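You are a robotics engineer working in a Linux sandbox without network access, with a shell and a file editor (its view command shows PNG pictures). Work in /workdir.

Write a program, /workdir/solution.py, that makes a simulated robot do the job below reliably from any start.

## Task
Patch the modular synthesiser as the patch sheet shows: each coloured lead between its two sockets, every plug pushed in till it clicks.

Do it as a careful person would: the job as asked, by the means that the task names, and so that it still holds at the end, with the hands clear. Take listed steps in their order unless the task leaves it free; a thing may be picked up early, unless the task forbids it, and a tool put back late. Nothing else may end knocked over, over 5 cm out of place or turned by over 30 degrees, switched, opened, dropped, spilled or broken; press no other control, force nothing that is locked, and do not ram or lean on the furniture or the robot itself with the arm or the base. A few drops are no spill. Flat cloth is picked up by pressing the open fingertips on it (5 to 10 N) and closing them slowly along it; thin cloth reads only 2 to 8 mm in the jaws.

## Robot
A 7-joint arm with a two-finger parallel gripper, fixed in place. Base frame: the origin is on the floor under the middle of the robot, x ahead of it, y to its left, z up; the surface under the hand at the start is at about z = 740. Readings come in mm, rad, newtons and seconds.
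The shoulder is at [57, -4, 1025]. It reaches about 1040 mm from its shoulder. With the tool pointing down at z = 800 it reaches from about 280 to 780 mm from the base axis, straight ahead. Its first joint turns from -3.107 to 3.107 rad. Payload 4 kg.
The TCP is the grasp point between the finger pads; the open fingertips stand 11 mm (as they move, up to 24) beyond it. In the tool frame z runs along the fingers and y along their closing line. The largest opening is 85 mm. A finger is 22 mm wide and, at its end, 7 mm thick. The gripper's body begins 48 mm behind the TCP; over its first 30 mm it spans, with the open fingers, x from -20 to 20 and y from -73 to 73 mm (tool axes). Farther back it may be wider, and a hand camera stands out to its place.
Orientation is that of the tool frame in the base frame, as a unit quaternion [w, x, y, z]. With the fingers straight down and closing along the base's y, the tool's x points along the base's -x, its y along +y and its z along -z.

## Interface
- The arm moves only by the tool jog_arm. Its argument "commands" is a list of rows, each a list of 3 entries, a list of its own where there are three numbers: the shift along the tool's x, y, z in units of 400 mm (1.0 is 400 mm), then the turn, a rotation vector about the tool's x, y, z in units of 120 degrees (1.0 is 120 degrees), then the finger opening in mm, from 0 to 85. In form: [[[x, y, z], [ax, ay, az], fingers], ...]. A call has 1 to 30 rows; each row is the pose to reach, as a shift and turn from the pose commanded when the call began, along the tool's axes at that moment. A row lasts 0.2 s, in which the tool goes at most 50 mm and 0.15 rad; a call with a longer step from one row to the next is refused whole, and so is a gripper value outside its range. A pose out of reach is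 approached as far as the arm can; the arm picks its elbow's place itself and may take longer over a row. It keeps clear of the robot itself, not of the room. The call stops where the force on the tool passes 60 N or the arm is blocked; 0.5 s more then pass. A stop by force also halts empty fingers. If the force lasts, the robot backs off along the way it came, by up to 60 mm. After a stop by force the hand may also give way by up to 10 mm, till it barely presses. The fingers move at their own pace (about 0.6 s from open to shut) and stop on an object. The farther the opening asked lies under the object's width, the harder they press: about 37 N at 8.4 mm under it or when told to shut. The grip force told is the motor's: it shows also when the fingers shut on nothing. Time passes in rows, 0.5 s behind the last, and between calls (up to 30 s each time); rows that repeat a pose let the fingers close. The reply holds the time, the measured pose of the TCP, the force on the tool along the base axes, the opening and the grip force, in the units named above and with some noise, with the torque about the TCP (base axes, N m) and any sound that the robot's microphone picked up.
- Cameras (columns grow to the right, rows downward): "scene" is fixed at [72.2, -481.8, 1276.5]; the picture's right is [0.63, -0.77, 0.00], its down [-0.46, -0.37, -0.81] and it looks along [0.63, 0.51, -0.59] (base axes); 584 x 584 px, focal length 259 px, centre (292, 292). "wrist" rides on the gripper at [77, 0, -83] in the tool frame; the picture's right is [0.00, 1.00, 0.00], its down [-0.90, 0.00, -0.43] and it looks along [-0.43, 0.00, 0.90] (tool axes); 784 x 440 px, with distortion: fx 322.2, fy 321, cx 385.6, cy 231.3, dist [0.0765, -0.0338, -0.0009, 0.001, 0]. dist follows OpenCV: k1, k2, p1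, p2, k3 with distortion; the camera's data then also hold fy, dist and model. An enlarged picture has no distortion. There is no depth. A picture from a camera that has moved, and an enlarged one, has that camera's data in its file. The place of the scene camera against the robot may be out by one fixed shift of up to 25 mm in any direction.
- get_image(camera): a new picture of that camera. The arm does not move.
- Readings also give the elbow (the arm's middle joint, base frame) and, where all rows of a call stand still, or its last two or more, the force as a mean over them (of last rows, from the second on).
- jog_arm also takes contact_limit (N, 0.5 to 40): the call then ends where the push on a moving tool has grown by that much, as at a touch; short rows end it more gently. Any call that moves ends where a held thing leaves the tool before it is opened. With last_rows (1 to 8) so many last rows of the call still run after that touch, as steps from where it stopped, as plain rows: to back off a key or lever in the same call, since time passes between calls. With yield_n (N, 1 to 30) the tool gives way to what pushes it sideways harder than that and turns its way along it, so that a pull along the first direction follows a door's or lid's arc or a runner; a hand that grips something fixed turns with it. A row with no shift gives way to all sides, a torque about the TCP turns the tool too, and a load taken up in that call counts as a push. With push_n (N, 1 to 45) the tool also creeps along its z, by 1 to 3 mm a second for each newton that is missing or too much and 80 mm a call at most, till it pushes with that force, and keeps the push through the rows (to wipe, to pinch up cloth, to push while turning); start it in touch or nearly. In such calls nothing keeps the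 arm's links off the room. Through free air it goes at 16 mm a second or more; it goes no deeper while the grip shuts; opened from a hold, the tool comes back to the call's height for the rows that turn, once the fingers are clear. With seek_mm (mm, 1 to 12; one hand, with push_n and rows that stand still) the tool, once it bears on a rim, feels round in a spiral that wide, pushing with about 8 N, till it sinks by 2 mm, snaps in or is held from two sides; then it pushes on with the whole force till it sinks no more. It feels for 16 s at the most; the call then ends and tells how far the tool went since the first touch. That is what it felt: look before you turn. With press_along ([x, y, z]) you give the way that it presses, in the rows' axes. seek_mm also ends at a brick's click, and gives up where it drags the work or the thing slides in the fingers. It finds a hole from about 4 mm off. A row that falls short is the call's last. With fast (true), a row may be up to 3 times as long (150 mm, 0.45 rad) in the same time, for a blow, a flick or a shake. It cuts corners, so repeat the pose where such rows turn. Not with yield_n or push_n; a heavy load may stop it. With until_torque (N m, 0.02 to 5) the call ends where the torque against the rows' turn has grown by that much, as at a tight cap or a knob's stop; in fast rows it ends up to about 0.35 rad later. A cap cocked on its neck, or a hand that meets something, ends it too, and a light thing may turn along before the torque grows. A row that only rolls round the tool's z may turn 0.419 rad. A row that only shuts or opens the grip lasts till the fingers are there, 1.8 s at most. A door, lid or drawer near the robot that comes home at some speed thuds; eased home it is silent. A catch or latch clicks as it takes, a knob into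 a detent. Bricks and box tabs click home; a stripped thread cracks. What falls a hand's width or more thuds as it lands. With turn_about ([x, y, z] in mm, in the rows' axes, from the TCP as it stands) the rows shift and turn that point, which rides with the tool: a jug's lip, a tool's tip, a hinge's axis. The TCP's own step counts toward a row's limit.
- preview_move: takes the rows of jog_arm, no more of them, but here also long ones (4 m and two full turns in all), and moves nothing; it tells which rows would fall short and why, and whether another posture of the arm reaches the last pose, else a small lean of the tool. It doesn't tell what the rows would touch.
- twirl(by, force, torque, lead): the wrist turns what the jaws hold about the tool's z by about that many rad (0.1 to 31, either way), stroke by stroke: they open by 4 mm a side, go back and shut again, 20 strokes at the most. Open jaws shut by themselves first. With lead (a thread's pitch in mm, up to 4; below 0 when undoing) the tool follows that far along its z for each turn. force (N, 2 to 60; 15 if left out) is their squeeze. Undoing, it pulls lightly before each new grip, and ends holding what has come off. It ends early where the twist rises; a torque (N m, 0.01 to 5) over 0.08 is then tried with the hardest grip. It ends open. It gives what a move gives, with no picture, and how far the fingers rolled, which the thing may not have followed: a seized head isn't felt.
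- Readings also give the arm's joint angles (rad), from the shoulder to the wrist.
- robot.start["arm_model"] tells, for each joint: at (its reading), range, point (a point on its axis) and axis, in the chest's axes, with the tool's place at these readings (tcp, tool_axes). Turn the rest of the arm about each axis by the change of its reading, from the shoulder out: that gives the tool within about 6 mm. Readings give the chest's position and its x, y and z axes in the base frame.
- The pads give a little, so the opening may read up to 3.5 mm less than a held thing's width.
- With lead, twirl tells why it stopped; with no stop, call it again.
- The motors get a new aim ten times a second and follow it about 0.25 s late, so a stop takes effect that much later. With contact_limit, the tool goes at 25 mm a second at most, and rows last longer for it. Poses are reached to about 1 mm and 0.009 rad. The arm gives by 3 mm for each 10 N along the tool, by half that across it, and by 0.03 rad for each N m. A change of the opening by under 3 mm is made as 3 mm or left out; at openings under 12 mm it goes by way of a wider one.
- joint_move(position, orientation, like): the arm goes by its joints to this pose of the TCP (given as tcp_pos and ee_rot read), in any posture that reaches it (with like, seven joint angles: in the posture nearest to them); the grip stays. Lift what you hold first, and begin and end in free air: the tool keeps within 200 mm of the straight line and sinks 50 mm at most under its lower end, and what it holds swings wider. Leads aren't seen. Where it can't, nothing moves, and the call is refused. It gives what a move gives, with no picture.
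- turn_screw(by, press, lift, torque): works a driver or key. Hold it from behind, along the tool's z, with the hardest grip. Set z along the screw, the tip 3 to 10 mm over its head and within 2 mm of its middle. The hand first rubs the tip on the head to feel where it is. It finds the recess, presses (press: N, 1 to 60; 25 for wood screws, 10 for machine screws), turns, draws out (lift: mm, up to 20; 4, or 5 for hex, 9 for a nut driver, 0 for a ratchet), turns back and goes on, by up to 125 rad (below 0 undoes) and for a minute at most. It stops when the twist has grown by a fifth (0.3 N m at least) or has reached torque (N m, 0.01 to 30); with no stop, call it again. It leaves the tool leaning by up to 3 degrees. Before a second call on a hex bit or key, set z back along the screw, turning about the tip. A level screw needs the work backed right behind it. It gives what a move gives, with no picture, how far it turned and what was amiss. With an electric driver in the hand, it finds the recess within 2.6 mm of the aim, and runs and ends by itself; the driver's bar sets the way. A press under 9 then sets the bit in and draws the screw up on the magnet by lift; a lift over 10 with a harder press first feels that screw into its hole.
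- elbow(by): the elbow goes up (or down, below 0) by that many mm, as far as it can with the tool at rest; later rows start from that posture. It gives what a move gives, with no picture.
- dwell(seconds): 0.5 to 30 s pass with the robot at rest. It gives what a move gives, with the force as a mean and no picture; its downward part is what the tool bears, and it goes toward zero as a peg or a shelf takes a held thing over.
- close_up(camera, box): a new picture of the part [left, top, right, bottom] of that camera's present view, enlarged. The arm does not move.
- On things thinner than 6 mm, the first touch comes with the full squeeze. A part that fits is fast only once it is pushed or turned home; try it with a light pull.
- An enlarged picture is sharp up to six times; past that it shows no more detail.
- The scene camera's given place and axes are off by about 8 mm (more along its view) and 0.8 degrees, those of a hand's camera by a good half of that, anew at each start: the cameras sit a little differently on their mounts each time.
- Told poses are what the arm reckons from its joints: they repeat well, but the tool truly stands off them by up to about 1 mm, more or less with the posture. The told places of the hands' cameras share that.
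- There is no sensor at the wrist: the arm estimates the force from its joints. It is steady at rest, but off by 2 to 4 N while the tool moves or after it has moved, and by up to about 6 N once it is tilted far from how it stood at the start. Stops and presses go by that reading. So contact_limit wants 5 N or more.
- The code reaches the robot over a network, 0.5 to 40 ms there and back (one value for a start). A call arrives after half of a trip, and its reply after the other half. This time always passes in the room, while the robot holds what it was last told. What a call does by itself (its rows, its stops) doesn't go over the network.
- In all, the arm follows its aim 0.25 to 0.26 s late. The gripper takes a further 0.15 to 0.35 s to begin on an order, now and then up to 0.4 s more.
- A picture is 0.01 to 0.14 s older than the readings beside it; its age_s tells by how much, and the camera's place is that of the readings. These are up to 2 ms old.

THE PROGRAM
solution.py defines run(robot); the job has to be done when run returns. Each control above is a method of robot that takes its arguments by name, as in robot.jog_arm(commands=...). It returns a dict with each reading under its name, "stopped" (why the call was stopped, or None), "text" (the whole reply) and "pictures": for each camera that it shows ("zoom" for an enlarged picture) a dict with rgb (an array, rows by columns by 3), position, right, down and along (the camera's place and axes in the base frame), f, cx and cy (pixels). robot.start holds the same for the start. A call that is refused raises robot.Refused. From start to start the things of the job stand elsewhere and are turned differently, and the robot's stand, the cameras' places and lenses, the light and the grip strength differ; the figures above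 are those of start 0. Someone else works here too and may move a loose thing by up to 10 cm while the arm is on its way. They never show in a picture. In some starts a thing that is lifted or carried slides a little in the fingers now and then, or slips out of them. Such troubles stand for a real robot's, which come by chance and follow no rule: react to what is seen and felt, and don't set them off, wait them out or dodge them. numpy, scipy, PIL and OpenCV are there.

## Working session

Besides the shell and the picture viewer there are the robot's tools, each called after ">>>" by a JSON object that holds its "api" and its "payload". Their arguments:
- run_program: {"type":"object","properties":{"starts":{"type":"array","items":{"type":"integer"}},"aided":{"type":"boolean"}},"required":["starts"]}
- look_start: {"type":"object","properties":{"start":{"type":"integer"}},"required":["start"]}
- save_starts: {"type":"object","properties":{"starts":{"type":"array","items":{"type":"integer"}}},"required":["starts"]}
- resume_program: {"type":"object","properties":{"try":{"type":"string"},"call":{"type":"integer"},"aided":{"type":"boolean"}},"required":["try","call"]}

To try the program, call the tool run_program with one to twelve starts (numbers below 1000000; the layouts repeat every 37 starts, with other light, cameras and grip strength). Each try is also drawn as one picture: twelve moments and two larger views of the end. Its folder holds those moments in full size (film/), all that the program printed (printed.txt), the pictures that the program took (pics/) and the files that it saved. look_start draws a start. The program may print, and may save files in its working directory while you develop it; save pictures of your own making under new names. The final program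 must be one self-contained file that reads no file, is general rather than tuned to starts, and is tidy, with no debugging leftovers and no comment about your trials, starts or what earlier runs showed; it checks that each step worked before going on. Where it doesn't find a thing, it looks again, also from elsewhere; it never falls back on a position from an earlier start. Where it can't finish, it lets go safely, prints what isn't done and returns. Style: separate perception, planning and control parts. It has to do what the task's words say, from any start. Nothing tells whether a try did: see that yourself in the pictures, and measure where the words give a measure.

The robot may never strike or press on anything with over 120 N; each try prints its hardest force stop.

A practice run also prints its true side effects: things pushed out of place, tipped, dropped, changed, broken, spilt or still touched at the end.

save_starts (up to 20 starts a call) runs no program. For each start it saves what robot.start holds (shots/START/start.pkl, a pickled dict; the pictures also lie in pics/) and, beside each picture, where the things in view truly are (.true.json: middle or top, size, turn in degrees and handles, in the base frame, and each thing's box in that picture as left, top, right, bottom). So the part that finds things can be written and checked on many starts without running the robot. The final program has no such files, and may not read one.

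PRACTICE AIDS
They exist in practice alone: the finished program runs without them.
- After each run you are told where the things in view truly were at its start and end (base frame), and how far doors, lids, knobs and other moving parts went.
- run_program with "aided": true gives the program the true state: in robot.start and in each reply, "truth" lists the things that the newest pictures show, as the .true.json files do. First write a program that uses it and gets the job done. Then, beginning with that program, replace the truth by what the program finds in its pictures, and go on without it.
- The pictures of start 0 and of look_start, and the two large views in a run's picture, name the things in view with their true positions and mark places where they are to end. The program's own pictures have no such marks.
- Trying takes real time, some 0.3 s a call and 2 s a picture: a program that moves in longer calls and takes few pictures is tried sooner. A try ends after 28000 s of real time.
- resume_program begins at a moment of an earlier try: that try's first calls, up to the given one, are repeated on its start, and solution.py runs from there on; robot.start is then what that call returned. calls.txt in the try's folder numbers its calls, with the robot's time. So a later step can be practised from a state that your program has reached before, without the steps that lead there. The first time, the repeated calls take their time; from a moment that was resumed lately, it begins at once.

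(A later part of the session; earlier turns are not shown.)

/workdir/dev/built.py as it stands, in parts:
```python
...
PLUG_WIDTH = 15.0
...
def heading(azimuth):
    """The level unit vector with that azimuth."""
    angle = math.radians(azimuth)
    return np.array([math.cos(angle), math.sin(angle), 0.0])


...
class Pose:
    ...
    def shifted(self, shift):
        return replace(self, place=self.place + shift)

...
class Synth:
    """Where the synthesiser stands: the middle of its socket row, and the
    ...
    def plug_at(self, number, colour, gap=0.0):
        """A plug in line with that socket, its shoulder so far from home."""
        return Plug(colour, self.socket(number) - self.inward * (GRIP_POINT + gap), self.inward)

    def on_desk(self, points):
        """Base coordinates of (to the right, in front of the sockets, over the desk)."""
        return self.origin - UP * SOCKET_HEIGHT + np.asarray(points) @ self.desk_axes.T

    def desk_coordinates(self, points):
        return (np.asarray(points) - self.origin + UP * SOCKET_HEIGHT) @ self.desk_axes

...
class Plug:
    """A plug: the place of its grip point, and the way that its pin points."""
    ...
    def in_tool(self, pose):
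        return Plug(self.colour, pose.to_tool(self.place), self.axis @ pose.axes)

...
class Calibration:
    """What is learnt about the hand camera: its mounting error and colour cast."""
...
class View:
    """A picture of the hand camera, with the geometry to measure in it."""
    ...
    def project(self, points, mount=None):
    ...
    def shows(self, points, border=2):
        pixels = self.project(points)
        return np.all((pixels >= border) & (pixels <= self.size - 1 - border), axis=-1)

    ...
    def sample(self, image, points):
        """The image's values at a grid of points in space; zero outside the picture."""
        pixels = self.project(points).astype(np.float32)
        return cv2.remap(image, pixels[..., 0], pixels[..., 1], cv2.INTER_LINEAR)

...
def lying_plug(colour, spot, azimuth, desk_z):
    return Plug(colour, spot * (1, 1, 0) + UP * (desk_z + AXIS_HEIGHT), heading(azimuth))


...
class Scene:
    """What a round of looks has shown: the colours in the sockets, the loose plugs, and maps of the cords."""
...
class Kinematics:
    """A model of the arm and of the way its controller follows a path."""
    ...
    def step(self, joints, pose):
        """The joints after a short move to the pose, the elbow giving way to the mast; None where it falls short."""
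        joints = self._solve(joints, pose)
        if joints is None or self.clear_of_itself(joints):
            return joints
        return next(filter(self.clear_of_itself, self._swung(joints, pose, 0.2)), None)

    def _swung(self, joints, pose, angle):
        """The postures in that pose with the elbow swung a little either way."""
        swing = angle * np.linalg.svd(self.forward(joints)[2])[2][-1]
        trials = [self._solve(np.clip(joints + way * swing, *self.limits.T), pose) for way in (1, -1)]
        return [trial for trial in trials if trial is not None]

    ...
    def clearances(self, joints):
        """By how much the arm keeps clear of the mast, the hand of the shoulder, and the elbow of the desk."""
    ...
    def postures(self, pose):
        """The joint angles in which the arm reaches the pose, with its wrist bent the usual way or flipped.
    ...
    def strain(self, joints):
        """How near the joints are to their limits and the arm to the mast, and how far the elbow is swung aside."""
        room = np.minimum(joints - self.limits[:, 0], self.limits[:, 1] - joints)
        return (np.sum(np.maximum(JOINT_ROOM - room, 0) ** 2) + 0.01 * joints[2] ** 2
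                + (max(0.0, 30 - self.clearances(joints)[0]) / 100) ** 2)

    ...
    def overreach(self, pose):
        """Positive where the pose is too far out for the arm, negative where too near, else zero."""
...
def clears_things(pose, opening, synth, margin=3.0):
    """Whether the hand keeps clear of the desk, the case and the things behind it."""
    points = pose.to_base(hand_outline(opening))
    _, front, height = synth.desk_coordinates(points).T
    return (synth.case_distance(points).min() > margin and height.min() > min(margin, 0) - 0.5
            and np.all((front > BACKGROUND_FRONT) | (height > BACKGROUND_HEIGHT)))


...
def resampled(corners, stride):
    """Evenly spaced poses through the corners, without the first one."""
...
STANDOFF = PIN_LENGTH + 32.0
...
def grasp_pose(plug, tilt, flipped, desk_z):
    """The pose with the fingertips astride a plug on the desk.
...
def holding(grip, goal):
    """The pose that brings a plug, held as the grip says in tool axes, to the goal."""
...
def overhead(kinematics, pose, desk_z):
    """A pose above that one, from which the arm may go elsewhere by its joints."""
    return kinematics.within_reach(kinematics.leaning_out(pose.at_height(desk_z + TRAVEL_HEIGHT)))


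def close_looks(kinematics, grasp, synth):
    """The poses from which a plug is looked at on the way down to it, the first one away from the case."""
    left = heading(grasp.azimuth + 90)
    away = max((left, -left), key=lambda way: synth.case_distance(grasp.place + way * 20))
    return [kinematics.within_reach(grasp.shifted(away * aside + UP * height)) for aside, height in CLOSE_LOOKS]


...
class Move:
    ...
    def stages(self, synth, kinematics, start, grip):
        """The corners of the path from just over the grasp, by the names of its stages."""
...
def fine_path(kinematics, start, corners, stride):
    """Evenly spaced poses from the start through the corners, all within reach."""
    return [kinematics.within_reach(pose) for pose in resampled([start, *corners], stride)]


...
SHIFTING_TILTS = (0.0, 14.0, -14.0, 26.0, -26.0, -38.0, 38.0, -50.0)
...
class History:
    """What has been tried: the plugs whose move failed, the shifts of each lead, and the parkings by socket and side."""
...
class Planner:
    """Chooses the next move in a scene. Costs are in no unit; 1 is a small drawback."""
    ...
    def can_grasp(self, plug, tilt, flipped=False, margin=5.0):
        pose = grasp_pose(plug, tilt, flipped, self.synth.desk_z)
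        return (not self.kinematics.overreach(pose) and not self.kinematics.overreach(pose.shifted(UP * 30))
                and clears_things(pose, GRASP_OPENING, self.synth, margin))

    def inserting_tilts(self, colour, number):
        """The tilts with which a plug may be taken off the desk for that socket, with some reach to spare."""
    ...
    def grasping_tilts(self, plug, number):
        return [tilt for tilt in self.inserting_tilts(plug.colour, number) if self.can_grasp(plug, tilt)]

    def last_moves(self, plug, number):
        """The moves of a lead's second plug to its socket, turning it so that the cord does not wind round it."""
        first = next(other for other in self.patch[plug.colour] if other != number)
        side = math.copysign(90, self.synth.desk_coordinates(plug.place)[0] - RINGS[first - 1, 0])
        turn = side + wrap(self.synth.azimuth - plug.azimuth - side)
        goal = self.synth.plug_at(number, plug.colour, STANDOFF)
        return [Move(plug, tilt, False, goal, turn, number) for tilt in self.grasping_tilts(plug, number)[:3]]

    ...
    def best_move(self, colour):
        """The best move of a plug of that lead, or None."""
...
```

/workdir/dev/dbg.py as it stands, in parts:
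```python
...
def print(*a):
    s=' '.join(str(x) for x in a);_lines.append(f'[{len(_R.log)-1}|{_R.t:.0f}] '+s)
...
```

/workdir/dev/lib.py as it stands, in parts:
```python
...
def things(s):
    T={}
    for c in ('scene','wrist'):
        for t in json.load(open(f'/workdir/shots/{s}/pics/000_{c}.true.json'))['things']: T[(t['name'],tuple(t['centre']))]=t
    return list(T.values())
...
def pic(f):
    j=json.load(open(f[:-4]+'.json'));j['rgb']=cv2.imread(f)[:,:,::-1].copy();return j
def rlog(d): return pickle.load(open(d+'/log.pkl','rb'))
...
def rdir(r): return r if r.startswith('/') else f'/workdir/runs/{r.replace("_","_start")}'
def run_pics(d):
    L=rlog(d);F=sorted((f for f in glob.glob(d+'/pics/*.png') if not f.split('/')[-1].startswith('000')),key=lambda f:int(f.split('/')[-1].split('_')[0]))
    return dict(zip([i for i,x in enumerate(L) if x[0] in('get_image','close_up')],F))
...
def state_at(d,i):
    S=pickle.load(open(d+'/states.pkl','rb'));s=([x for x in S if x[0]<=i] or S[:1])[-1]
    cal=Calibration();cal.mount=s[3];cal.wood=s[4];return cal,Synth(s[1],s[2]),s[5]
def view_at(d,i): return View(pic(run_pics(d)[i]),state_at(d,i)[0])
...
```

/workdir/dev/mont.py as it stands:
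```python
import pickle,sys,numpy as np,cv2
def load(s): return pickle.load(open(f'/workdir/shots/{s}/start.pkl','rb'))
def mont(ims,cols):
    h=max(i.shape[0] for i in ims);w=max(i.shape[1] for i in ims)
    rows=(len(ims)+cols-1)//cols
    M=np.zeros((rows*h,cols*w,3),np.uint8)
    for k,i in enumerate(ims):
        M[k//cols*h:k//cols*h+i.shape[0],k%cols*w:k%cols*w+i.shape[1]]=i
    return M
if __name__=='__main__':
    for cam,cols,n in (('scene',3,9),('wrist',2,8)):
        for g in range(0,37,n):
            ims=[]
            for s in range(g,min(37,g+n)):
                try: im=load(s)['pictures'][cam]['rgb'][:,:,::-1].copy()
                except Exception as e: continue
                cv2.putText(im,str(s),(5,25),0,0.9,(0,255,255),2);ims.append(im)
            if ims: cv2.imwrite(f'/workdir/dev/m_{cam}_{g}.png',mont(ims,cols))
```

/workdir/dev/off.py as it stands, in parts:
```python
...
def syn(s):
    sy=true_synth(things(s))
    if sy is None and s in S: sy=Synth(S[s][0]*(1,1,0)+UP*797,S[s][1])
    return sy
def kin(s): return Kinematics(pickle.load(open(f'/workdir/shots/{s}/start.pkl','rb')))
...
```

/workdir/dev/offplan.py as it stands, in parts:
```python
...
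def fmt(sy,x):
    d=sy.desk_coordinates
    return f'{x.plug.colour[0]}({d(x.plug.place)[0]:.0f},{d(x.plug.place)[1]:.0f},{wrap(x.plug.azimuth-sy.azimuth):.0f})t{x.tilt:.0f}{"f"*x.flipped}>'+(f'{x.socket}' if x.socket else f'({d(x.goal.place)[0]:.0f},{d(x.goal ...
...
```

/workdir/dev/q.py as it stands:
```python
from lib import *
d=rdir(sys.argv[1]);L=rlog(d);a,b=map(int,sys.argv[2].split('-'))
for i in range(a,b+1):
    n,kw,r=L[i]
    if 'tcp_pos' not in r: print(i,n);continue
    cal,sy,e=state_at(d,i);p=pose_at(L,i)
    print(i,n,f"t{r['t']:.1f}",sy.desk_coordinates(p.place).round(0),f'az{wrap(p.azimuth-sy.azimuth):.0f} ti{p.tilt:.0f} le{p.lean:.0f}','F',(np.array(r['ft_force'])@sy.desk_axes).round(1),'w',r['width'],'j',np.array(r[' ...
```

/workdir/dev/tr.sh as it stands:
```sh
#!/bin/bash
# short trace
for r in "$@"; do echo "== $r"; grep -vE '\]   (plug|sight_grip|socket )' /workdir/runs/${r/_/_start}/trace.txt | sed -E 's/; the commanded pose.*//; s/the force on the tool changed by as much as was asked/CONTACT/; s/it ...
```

```bash
cd /workdir/dev; cat off.py; python q.py 019_89 171-176; python - <<'E'
from lib import *
L=rlog(rdir('019_89'))
for c in (170,171,172,173,174,175,431,432,433,434,435): 
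    n,kw,r=L[c];print(c,n,kw if n=='joint_move' else '',r.get('joint angles'))
E
```

```text
from lib import *
S=pickle.load(open('synths.pkl','rb'))
PATCH={'red':(1,5),'yellow':(2,8),'blue':(4,6),'green':(7,10),'purple':(9,11)}
def syn(s):
    sy=true_synth(things(s))
    if sy is None and s in S: sy=Synth(S[s][0]*(1,1,0)+UP*797,S[s][1])
    return sy
def kin(s): return Kinematics(pickle.load(open(f'/workdir/shots/{s}/start.pkl','rb')))
def true_leads(s):
    T=things(s);out={}
    for t in T:
        if not t['name'].endswith('lead'): continue
        c=t['name'].split()[0];P=[true_plug(x) for x in T if x['name']==c+' synthesiser plug']
        k=np.array(t['corners']);near=k[np.argsort(-k[:,2])[:2]];far=k[np.argsort(-k[:,2])[2:]]
        if len(P)<2:
            a=P[0].axis if P else unit((near.mean(0)-far.mean(0))*(1,1,0))
            P=[lying_plug(c,q+a*22,azimuth_of(a),740) for q in near]
        out[c]=P
    return out
def true_scene(s,colours=None,seated=None):
    sy=syn(s);loose=true_leads(s);maps={}
    for c in LEAD_CHROMA:
        if c not in loose or (colours and c not in colours): loose[c]=[]
        m=np.zeros((len(DESK_FRONT),len(DESK_RIGHT)),np.float32);P=loose[c]
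        px=lambda p:tuple(int(v) for v in ((sy.desk_coordinates(p)[:2]-(DESK_RIGHT[0],DESK_FRONT[0]))/DESK_CELL).round())
        if P:
            n=CORD_LENGTH[c]/2-30;ends=[p.point(BOOT_END+n) for p in P];apex=np.mean(ends,0)-P[0].axis*20
            for p,e in zip(P,ends):
                cv2.line(m,px(p.point(9)),px(p.point(31)),1,6);cv2.line(m,px(p.point(31)),px(e),1,2);cv2.line(m,px(e),px(apex),1,2)
        m*=sy.case_distance(sy.on_desk(desk_grid(3.)))>2
        maps[c]=m
    x0=EDGE_X(s)
    return Scene(sy,(np.array([x0,0,740.]),np.array([-1.,0,0])),seated or {},loose,maps)
def EDGE_X(s):
    sy=syn(s);return min([sy.on_desk((0,200,0))[0]]+[p.point(-30)[0]-15 for P in true_leads(s).values() for p in P])
171 joint_move t445.2 [491. 175. 415.] az-54 ti26 le-23 F [ 1.  -1.  -0.8] w 85.2 j [ 0.17  0.17 -0.02  1.48  0.58  1.3   2.6 ] {} 0 
172 joint_move t448.9 [331.  26. 811.] az-23 ti86 le-0 F [ 0.4  0.1 -2.2] w 85.2 j [ 0.37 -0.21  0.02  1.48  0.59  0.26  2.59] {} 0 
173 joint_move t455.3 [250.   4. 809.] az-39 ti57 le-82 F [-1.5 -1.9 -1.8] w 85.2 j [ 0.34 -0.21 -0.    1.49  2.55 -0.26  2.02] {} 0 
174 joint_move t459.0 [-225.  244.  409.] az138 ti26 le-19 F [ 0.7 -0.3 -1.3] w 85.2 j [ 1.18  0.18 -0.05  1.48  2.61 -1.3   1.96] {} 0 
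175 joint_move t459.8 [-224.  243.  408.] az137 ti27 le-19 F [ 1.1 -0.1 -1.2] w 85.2 j [ 1.18  0.18 -0.05  1.48  2.6  -1.3   1.96] {} 0 
176 joint_move t463.4 [250.   4. 809.] az-36 ti60 le-82 F [ 0.1  0.2 -2.7] w 85.2 j [ 0.34 -0.21 -0.    1.48  2.58 -0.27  1.98] {} 0 
170 get_image  None
171 joint_move {'position': [529.0735219284715, -78.22740776083708, 1155.9119197854056], 'orientation': [np.float64(0.18203822777543718), np.float64(0.11977973821400584), np.float64(0.9478943753469284), np.float64(-0.23240299293988972)], 'like': [0.18336617367718674, 0.17453292519943295, 0.0, 1.4835298641951802, 0.581, 1.3, 2.6]} [0.168, 0.173, -0.019, 1.485, 0.583, 1.299, 2.599]
172 joint_move {'position': [561.8835036705057, 137.49015112313805, 1551.8398779004983], 'orientation': [np.float64(0.7303947179652736), np.float64(-0.07451608610242343), np.float64(0.6752101643819882), np.float64(0.07114873713322716)], 'like': [0.3490658503988659, -0.20943951023931956, 0.0, 1.4835298641951802, 0.581, 0.26, 2.6]} [0.374, -0.209, 0.019, 1.484, 0.592, 0.26, 2.588]
173 joint_move {'position': [533.5507397207814, 216.66755724085724, 1550.3491959205255], 'orientation': [np.float64(0.6472565828639337), np.float64(-0.561375997585628), np.float64(0.3858649027968607), np.float64(-0.34208797415813064)], 'like': [0.3490658503988659, -0.20943951023931956, 0.0, 1.4835298641951802, 2.6, -0.26, 1.971753629523757]} [0.339, -0.209, -0.003, 1.489, 2.552, -0.258, 2.016]
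174 joint_move {'position': [67.62195122193103, 472.28685906666203, 1149.7961813974216], 'orientation': [np.float64(-0.1786033538280469), np.float64(0.9604090823150438), np.float64(-0.02266508794082235), np.float64(-0.21260651541470593)], 'like': [1.2217304763960306, 0.17453292519943295, 0.0, 1.4835298641951802, 2.6, -1.3, 1.971753629523757]} [1.183, 0.175, -0.049, 1.48, 2.613, -1.297, 1.96]
175 joint_move {'position': [67.62248594762616, 472.2875084726463, 1149.7961991388377], 'orientation': [np.float64(-0.17735082495751836), np.float64(0.9602592997051166), np.float64(-0.02830880918474391), np.float64(-0.21365245970797678)], 'like': [1.2217304763960306, 0.17453292519943295, 0.0, 1.4835298641951802, 2.6, -1.3, 1.96]} [1.18, 0.176, -0.049, 1.484, 2.604, -1.295, 1.955]
431 joint_move {'position': [527.4014205421029, -71.01701830250181, 1151.4512152781356], 'orientation': [np.float64(0.17379758107251425), np.float64(0.10843039070868253), np.float64(0.9535117805707035), np.float64(-0.22102609686865443)], 'like': [0.18366819850498706, 0.17453292519943295, 0.0, 1.4835298641951802, -2.592, -1.3, -0.511]} [0.155, 0.176, -0.035, 1.484, -2.583, -1.302, -0.513]
432 joint_move {'position': [561.5989791513543, 138.9684636668351, 1551.0734416814846], 'orientation': [np.float64(0.7287385822666813), np.float64(-0.07734756508820083), np.float64(0.6764506691522937), np.float64(0.07329341781011382)], 'like': [0.3490658503988659, -0.20943951023931956, 0.0, 1.4835298641951802, -2.592, -0.26, -0.511]} [0.367, -0.211, 0.012, 1.48, -2.59, -0.269, -0.511]
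433 joint_move {'position': [533.5537911437439, 216.66063367946808, 1550.3562498980718], 'orientation': [np.float64(0.6702806596326024), np.float64(-0.5320304609537178), np.float64(0.4254155041163975), np.float64(-0.294430084735323)], 'like': [0.3490658503988659, -0.20943951023931956, 0.0, 1.4835298641951802, 2.6, -0.26, 1.8271289936968373]} [0.33, -0.209, -0.009, 1.482, 2.555, -0.267, 1.864]
434 joint_move {'position': [67.62896404867482, 472.2944619415599, 1149.7960329454882], 'orientation': [np.float64(-0.16277588381076968), np.float64(0.9562616142540623), np.float64(-0.09199473767210439), np.float64(-0.22495489546679837)], 'like': [1.2217304763960306, 0.17453292519943295, 0.0, 1.4835298641951802, 2.6, -1.3, 1.8271289936968373]} [1.143, 0.18, -0.094, 1.48, 2.618, -1.292, 1.812]
435 joint_move {'position': [67.62974922672046, 472.295205367868, 1149.7959713647415], 'orientation': [np.float64(-0.16106956904574404), np.float64(0.9555383674670325), np.float64(-0.09922567315530482), np.float64(-0.2261797692383944)], 'like': [1.2217304763960306, 0.17453292519943295, 0.0, 1.4835298641951802, 2.6, -1.3, 1.812]} [1.145, 0.176, -0.094, 1.485, 2.618, -1.286, 1.803]
```

```bash
cd /workdir/dev; cat > rp.py <<'E'
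from lib import *
import offplan
PATCH=offplan.PATCH
def replay(r,call):
    d=rdir(r);L=rlog(d);S=pickle.load(open(d+'/scenes.pkl','rb'));_,s,fails=[x for x in S if x[0]<=call][-1]
    sy=Synth(*s['synth'])
    sc=Scene(sy,s['edge'],s['seated'],{c:[Plug(c,*p) for p in ps] for c,ps in s['loose'].items()},{c:cv2.imdecode(m,0).astype(np.float32)/255 for c,m in s['maps'].items()})
    H=History();H.failures=[Plug(*f) for f in fails];K=Kinematics(L[0][2])
    return Planner(sc,PATCH,K,H),sc,sy,K,L
def explain(move,sy,K):
    grasp=move.grasp(sy.desk_z);grip=move.plug.in_tool(grasp);entry=overhead(K,grasp,sy.desk_z)
    ps=K.postures(entry);print(offplan.fmt(sy,replace(move,posture=np.ones(7))),'postures',len(ps))
    for j in ps:
        st=move.stages(sy,K,grasp,grip);j0=j
        path=fine_path(K,entry,[*close_looks(K,grasp,sy),grasp,*itertools.chain(*st.values())],40)
        if move.socket: path+=resampled([path[-1],path[-1].shifted(sy.inward*STANDOFF)],40)
        for i,p in enumerate(path):
            n=K.step(j,p);ok=clears_things(p,PLUG_WIDTH,sy,1.0)
            if n is None or not ok: print('   ',j0,'|',i,len(path),'clear',ok,sy.desk_coordinates(p.place).round(),round(p.azimuth-sy.azimuth),round(p.tilt),round(p.lean),j);break
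            j=n
        else: print('   ',j0,'ok')
E
python - <<'E'
from rp import *
for call in (545,609):
    P,sc,sy,K,L=replay('019_77',call)
    p=sc.loose['yellow'][0];print(sy.desk_coordinates(p.place),p.place,P.inserting_tilts('yellow',2),P.grasping_tilts(p,2),[(t,f) for t in SHIFTING_TILTS for f in (0,1) if P.can_grasp(p,t,f)])
    for m in P.last_moves(p,2): explain(m,sy,K)
print(sy.origin,sy.azimuth,[ (n,P.inserting_tilts('yellow',n)) for n in range(1,13)])
P,sc,sy,K,L=replay('019_89',170)
m=P.best_move('green');print(offplan.fmt(sy,m),m.posture,K.strain(m.posture),K.clearances(m.posture),K.limits)
e=overhead(K,m.grasp(740),740);print(e)
for j in K.postures(e): print(j,K.strain(j),np.array(K.clearances(j)))
E
```

```text
[-184.07   95.9     7.18] [303.43 537.38 747.46] [] [] [(0.0, 0), (0.0, 1), (14.0, 0), (14.0, 1), (-14.0, 0), (-14.0, 1), (26.0, 0), (-26.0, 1), (-38.0, 1), (38.0, 0), (-50.0, 1)]
[307.39 112.29   7.35] [645.4  184.27 747.44] [] [] [(0.0, 0), (0.0, 1), (14.0, 0), (14.0, 1), (-14.0, 0), (-14.0, 1), (26.0, 0), (-26.0, 1), (-38.0, 1), (38.0, 0), (-50.0, 1)]
[502.55 478.7  797.09] 45.947765586348865 [(1, []), (2, []), (3, [27.0]), (4, [27.0]), (5, [27.0]), (6, [27.0]), (7, [27.0]), (8, [27.0]), (9, [27.0]), (10, [27.0]), (11, [27.0]), (12, [])]
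g(-264,221,161)t18>7Rd/-161F+ [ 1.73  0.36  0.24  1.79  2.99 -0.65  1.97] 0.23057447014868065 (np.float64(9.803526671579874), np.float64(262.0207175757602), np.float64(397.82589023317723)) [[-3.    3.  ]
 [-2.15  2.15]
 [-3.    3.  ]
 [ 0.25  2.48]
 [-3.    3.  ]
 [-1.99  1.99]
 [-3.    3.  ]]
Pose(place=array([ 67.74, 517.93, 955.  ]), azimuth=-164.84176999580546, tilt=np.float64(-5.531949765437693), lean=np.float64(-19.274321052421016))
[ 1.53  0.36 -0.03  1.79  0.02  0.64 -1.32] 6.603475607641206e-06 [ 37.95 261.99 398.11]
[ 0.99  0.49 -0.81  1.77 -2.54 -0.74  1.32] 0.006574640665414931 [106.19 261.63 378.5 ]
[ 1.73  0.36  0.24  1.8   2.99 -0.65  1.97] 0.23040782249544897 [  9.64 262.02 397.56]
```

```bash
cd /workdir/dev; ./tr.sh 019_86 | grep -B4 -A3 Setback; python - <<'E'
from off import *
level=lying_plug('red',np.zeros(3),0,0)
for s in range(37):
    sy=syn(s)
    if sy is None: print(s,'-');continue
    K=kin(s);out=[]
    for tilt in (27,33,38):
        grip=level.in_tool(grasp_pose(level,tilt,False,0));ms=[]
        for n in (1,2,11):
            m=-60
            while m<200 and K.overreach(holding(grip,sy.plug_at(n,'red',-12)).shifted(heading(sy.azimuth)*m))<=0: m+=5
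            ms.append(m)
        out.append(ms)
    T=things(s);beh=[(t['name'][:12],sy.desk_coordinates(t['corners'])[:,1].max().round(),sy.desk_coordinates(t['centre'])[0].round()) for t in T if 'synthesiser' not in t['name'] and 'corners' in t and sy.desk_coordinates(t['centre'])[1]<-100]
    print(s,round(np.linalg.norm((sy.origin-K.shoulder)[:2])),out,[(a,float(b),float(c)) for a,b,c in beh])
E
```

```text
[312|905] make purple@[282 107 7.] az-66 tilt27.0 f0 -> 11 turn66 
[342|975] make yellow@[-420 47 7.] az155 tilt0.0 f0 -> [-414 106 7.] turn-40 
[355|1009]  ~ CONTACT
[355|1009]   lowered short by 6.9
[360|1022] Setback: the fingers shut to 24.0 mm on the yellow plug
[370|1052] make yellow@[-425 16 7.] az169 tilt14.0 f1 -> [-413 125 7.] turn-80 
[395|1102] make yellow@[-415 81 7.] az81 tilt27.0 f0 -> 2 park[-472 100.] turn-81 bend-1 
[420|1191]  ~ went: [8.0, 10.2, -10.5]
0 600 [[65, 75, 40], [100, 105, 75], [130, 135, 105]] []
1 554 [[55, 75, 140], [90, 105, 170], [115, 135, 200]] []
2 597 [[15, 30, 90], [45, 65, 125], [75, 90, 155]] []
3 622 [[55, 60, 10], [90, 95, 45], [120, 125, 75]] []
4 599 [[40, 55, 65], [75, 85, 100], [105, 115, 125]] []
5 516 [[100, 115, 170], [135, 150, 200], [165, 180, 200]] []
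6 484 [[135, 150, 200], [170, 185, 200], [200, 200, 200]] []
7 598 [[45, 55, 60], [80, 90, 95], [105, 115, 125]] []
8 579 [[10, 35, 130], [45, 70, 165], [75, 95, 195]] []
9 542 [[95, 105, 125], [125, 140, 160], [155, 165, 190]] []
10 503 [[150, 160, 150], [185, 195, 180], [200, 200, 200]] []
11 545 [[50, 70, 170], [80, 105, 200], [110, 130, 200]] []
12 644 [[10, 20, 5], [45, 55, 40], [75, 80, 70]] []
13 411 [[200, 200, 200], [200, 200, 200], [200, 200, 200]] []
14 495 [[120, 135, 200], [150, 170, 200], [180, 195, 200]] []
15 505 [[125, 140, 170], [160, 170, 200], [185, 200, 200]] []
16 557 [[20, 45, 175], [50, 80, 200], [80, 110, 200]] []
17 572 [[110, 115, 60], [145, 150, 95], [175, 175, 120]] []
18 402 [[200, 200, 200], [200, 200, 200], [200, 200, 200]] []
19 557 [[80, 90, 110], [115, 125, 145], [140, 155, 170]] []
20 469 [[120, 150, 200], [155, 180, 200], [185, 200, 200]] []
21 455 [[195, 200, 200], [200, 200, 200], [200, 200, 200]] []
22 517 [[145, 155, 130], [180, 185, 160], [200, 200, 190]] []
23 605 [[50, 60, 45], [85, 95, 80], [115, 120, 105]] []
24 401 [[200, 200, 200], [200, 200, 200], [200, 200, 200]] []
25 413 [[200, 200, 200], [200, 200, 200], [200, 200, 200]] []
26 630 [[35, 40, 10], [70, 75, 45], [100, 105, 75]] []
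27 541 [[155, 155, 85], [185, 190, 120], [200, 200, 145]] []
28 470 [[170, 180, 195], [200, 200, 200], [200, 200, 200]] []
29 468 [[200, 200, 170], [200, 200, 200], [200, 200, 200]] []
30 458 [[165, 180, 200], [200, 200, 200], [200, 200, 200]] []
31 463 [[165, 175, 200], [195, 200, 200], [200, 200, 200]] []
32 502 [[95, 120, 200], [130, 150, 200], [160, 180, 200]] []
33 430 [[190, 200, 200], [200, 200, 200], [200, 200, 200]] []
34 -
35 378 [[200, 200, 200], [200, 200, 200], [200, 200, 200]] []
36 -
```

```bash
cd /workdir/dev; rm -f o.png; python - <<'E'
from lib import *
ims=[]
for r in '019_77 019_89 019_92 018_51 015_13 019_78 019_80 019_85'.split():
    d=rdir(r);L=rlog(d);P=run_pics(d);cal,sy,e=state_at(d,20)
    ks=[k for k in P if k<=20 and L[k][0]=='get_image'];V=[view_at(d,k) for k in ks]
    row=[]
    for side in (-1,1):
        R,F=np.meshgrid(np.arange(0,480,1.25)-(480 if side<0 else 0),np.arange(-380,0,1.25));pts=sy.on_desk(np.stack([R,F,0*R],-1))
        v=min(V,key=lambda v:np.linalg.norm(v.place-sy.on_desk((side*330,-150,400)))+1000*(not v.shows(sy.on_desk((side*230,-200,0))[None])[0]))
        img=v.sample(v.rgb,pts)[:,:,::-1].astype(np.uint8).copy()
        for f in (-146,-200,-250): cv2.line(img,(0,int((f+380)/1.25)),(400,int((f+380)/1.25)),(0,0,255),1)
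        x=int(((230 if side>0 else 250))/1.25);cv2.line(img,(x,0),(x,400),(0,0,255),1)
        row.append(img)
    im=np.hstack(row);cv2.putText(im,r,(5,16),0,0.5,(0,255,255),1);ims.append(im)
cv2.imwrite('o.png',mont(ims,2))
E
```

```text
(no output)
```

View /workdir/dev/o.png

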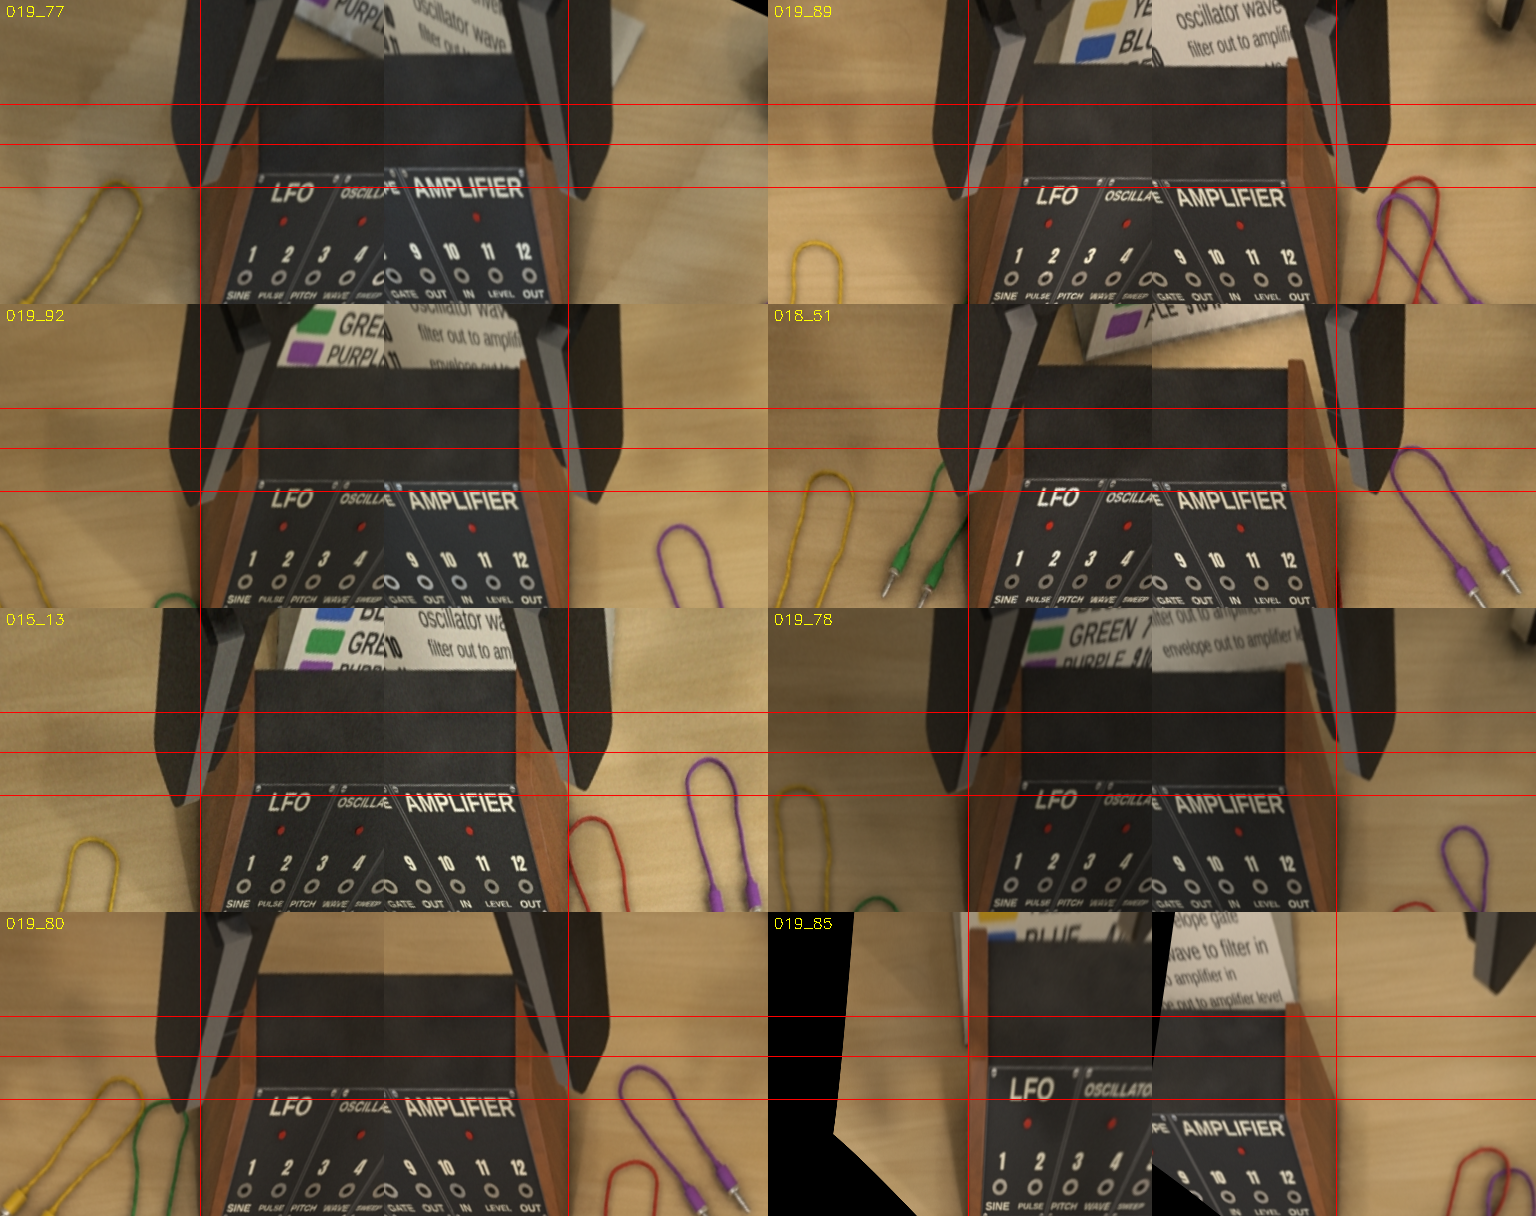

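```bash
cd /workdir/dev; cat src/30_sheet.py; python - <<'E'
from off import *
names=collections.Counter(t['name'] for s in range(37) for t in things(s));print(names)
print([t for t in things(3) if 'mod' in t['name'] or 'sheet' in t['name']])
E
ls /workdir/shots/3/pics
```

```text
# =============================================================================
# Perception: the patch sheet
# =============================================================================

def ink_dots(view):
    """Round spots of ink on a light ground: their pixels and radii."""
    dark = blur(view.rgb.min(axis=2).astype(np.float32), 0.7)
    paper = cv2.morphologyEx(dark, cv2.MORPH_CLOSE, disc(14))
    depth = cv2.distanceTransform((dark < 0.62 * paper).astype(np.uint8), cv2.DIST_L2, 5)
    dots = peaks(blur(depth, 1.0), 5, 2.0, 400)
    return dots.astype(float), depth[dots[:, 1], dots[:, 0]]


def even_rows(dots, radii):
    """Rows of one dot for each socket, alike in size and evenly spaced."""
    for first, second in itertools.permutations(range(len(dots)), 2):
        pitch = np.linalg.norm(dots[second] - dots[first])
        if not 3 < pitch / radii[first] < 7:
            continue
        row = [first, second]
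        while len(row) < SOCKET_COUNT and 0.6 < radii[row[-1]] / radii[row[-2]] < 1.6:
            recent = row[-3:]
            step = (dots[recent[-1]] - dots[recent[0]]) / (len(recent) - 1)
            misses = np.linalg.norm(dots - dots[row[-1]] - step, axis=1)
            if misses.min() > 0.2 * pitch:
                break
            row.append(int(misses.argmin()))
        if len(row) == SOCKET_COUNT:
            yield dots[row]


def ink_colour(chroma):
    """The lead whose colour this is, measured from the paper; None for black."""
    if np.linalg.norm(chroma) < 0.4:
        return None
    return max(LEAD_CHROMA, key=lambda name: unit(np.subtract(LEAD_CHROMA[name], GREY_CHROMA)) @ chroma)


def read_sheet(view, synth):
    """The two sockets of each colour, from the sheet's drawing of the socket row, or None."""
    soft = blur(view.rgb.astype(np.float32), 1.2)
    paper = cv2.morphologyEx(soft, cv2.MORPH_CLOSE, disc(14))
    chroma = chroma_of(soft) - chroma_of(paper)
    for row in even_rows(*ink_dots(view)):
        left, right = view.rays(row[[0, -1]])
        if (right - left) @ synth.desk_axes[:, 0] < 0:
            continue
        patch = {}
        for number, (x, y) in enumerate(row.astype(int), start=1):
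            patch.setdefault(ink_colour(chroma[y, x]), []).append(number)
        patch.pop(None, None)
        if patch and all(len(sockets) == 2 for sockets in patch.values()):
            return {colour: tuple(sockets) for colour, sockets in patch.items()}
    return None
Counter({'red synthesiser plug': 74, 'blue synthesiser plug': 74, 'purple synthesiser plug': 74, 'green synthesiser plug': 72, 'yellow synthesiser plug': 65, 'red synthesiser lead': 37, 'yellow synthesiser lead': 37, 'blue synthesiser lead': 37, 'purple synthesiser lead': 37, 'green synthesiser lead': 36, 'modular synthesiser': 23})
[]
000_scene.json
000_scene.png
000_scene.true.json
000_wrist.json
000_wrist.png
000_wrist.true.json
```

```bash
cd /workdir/dev; rm -f o.png; python - <<'E'
from off import *
ims=[]
for s in (3,13,14,15,18,19,27,22,23,28,29,31):
    p=pic(f'/workdir/shots/{s}/pics/000_scene.png');sy=syn(s);v=View(p,Calibration())
    im=p['rgb'][:,:,::-1].copy();c=v.project(sy.on_desk((0,-120,60)))
    k=3;x0,y0=int(np.clip(c[0]-100,0,384)),int(np.clip(c[1]-90,0,434));im=cv2.resize(im[y0:y0+150,x0:x0+200],None,fx=2.6,fy=2.6,interpolation=cv2.INTER_CUBIC)
    for f in (-146,-200,-250):
        a,b=[((v.project(sy.on_desk((x,f,0)))-(x0,y0))*2.6).astype(int) for x in (0,350)];cv2.line(im,tuple(a.tolist()),tuple(b.tolist()),(0,0,255),1)
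    cv2.putText(im,str(s),(5,16),0,0.5,(0,255,255),1);ims.append(im)
cv2.imwrite('o.png',mont(ims,3))
E
```

```text
(no output)
```

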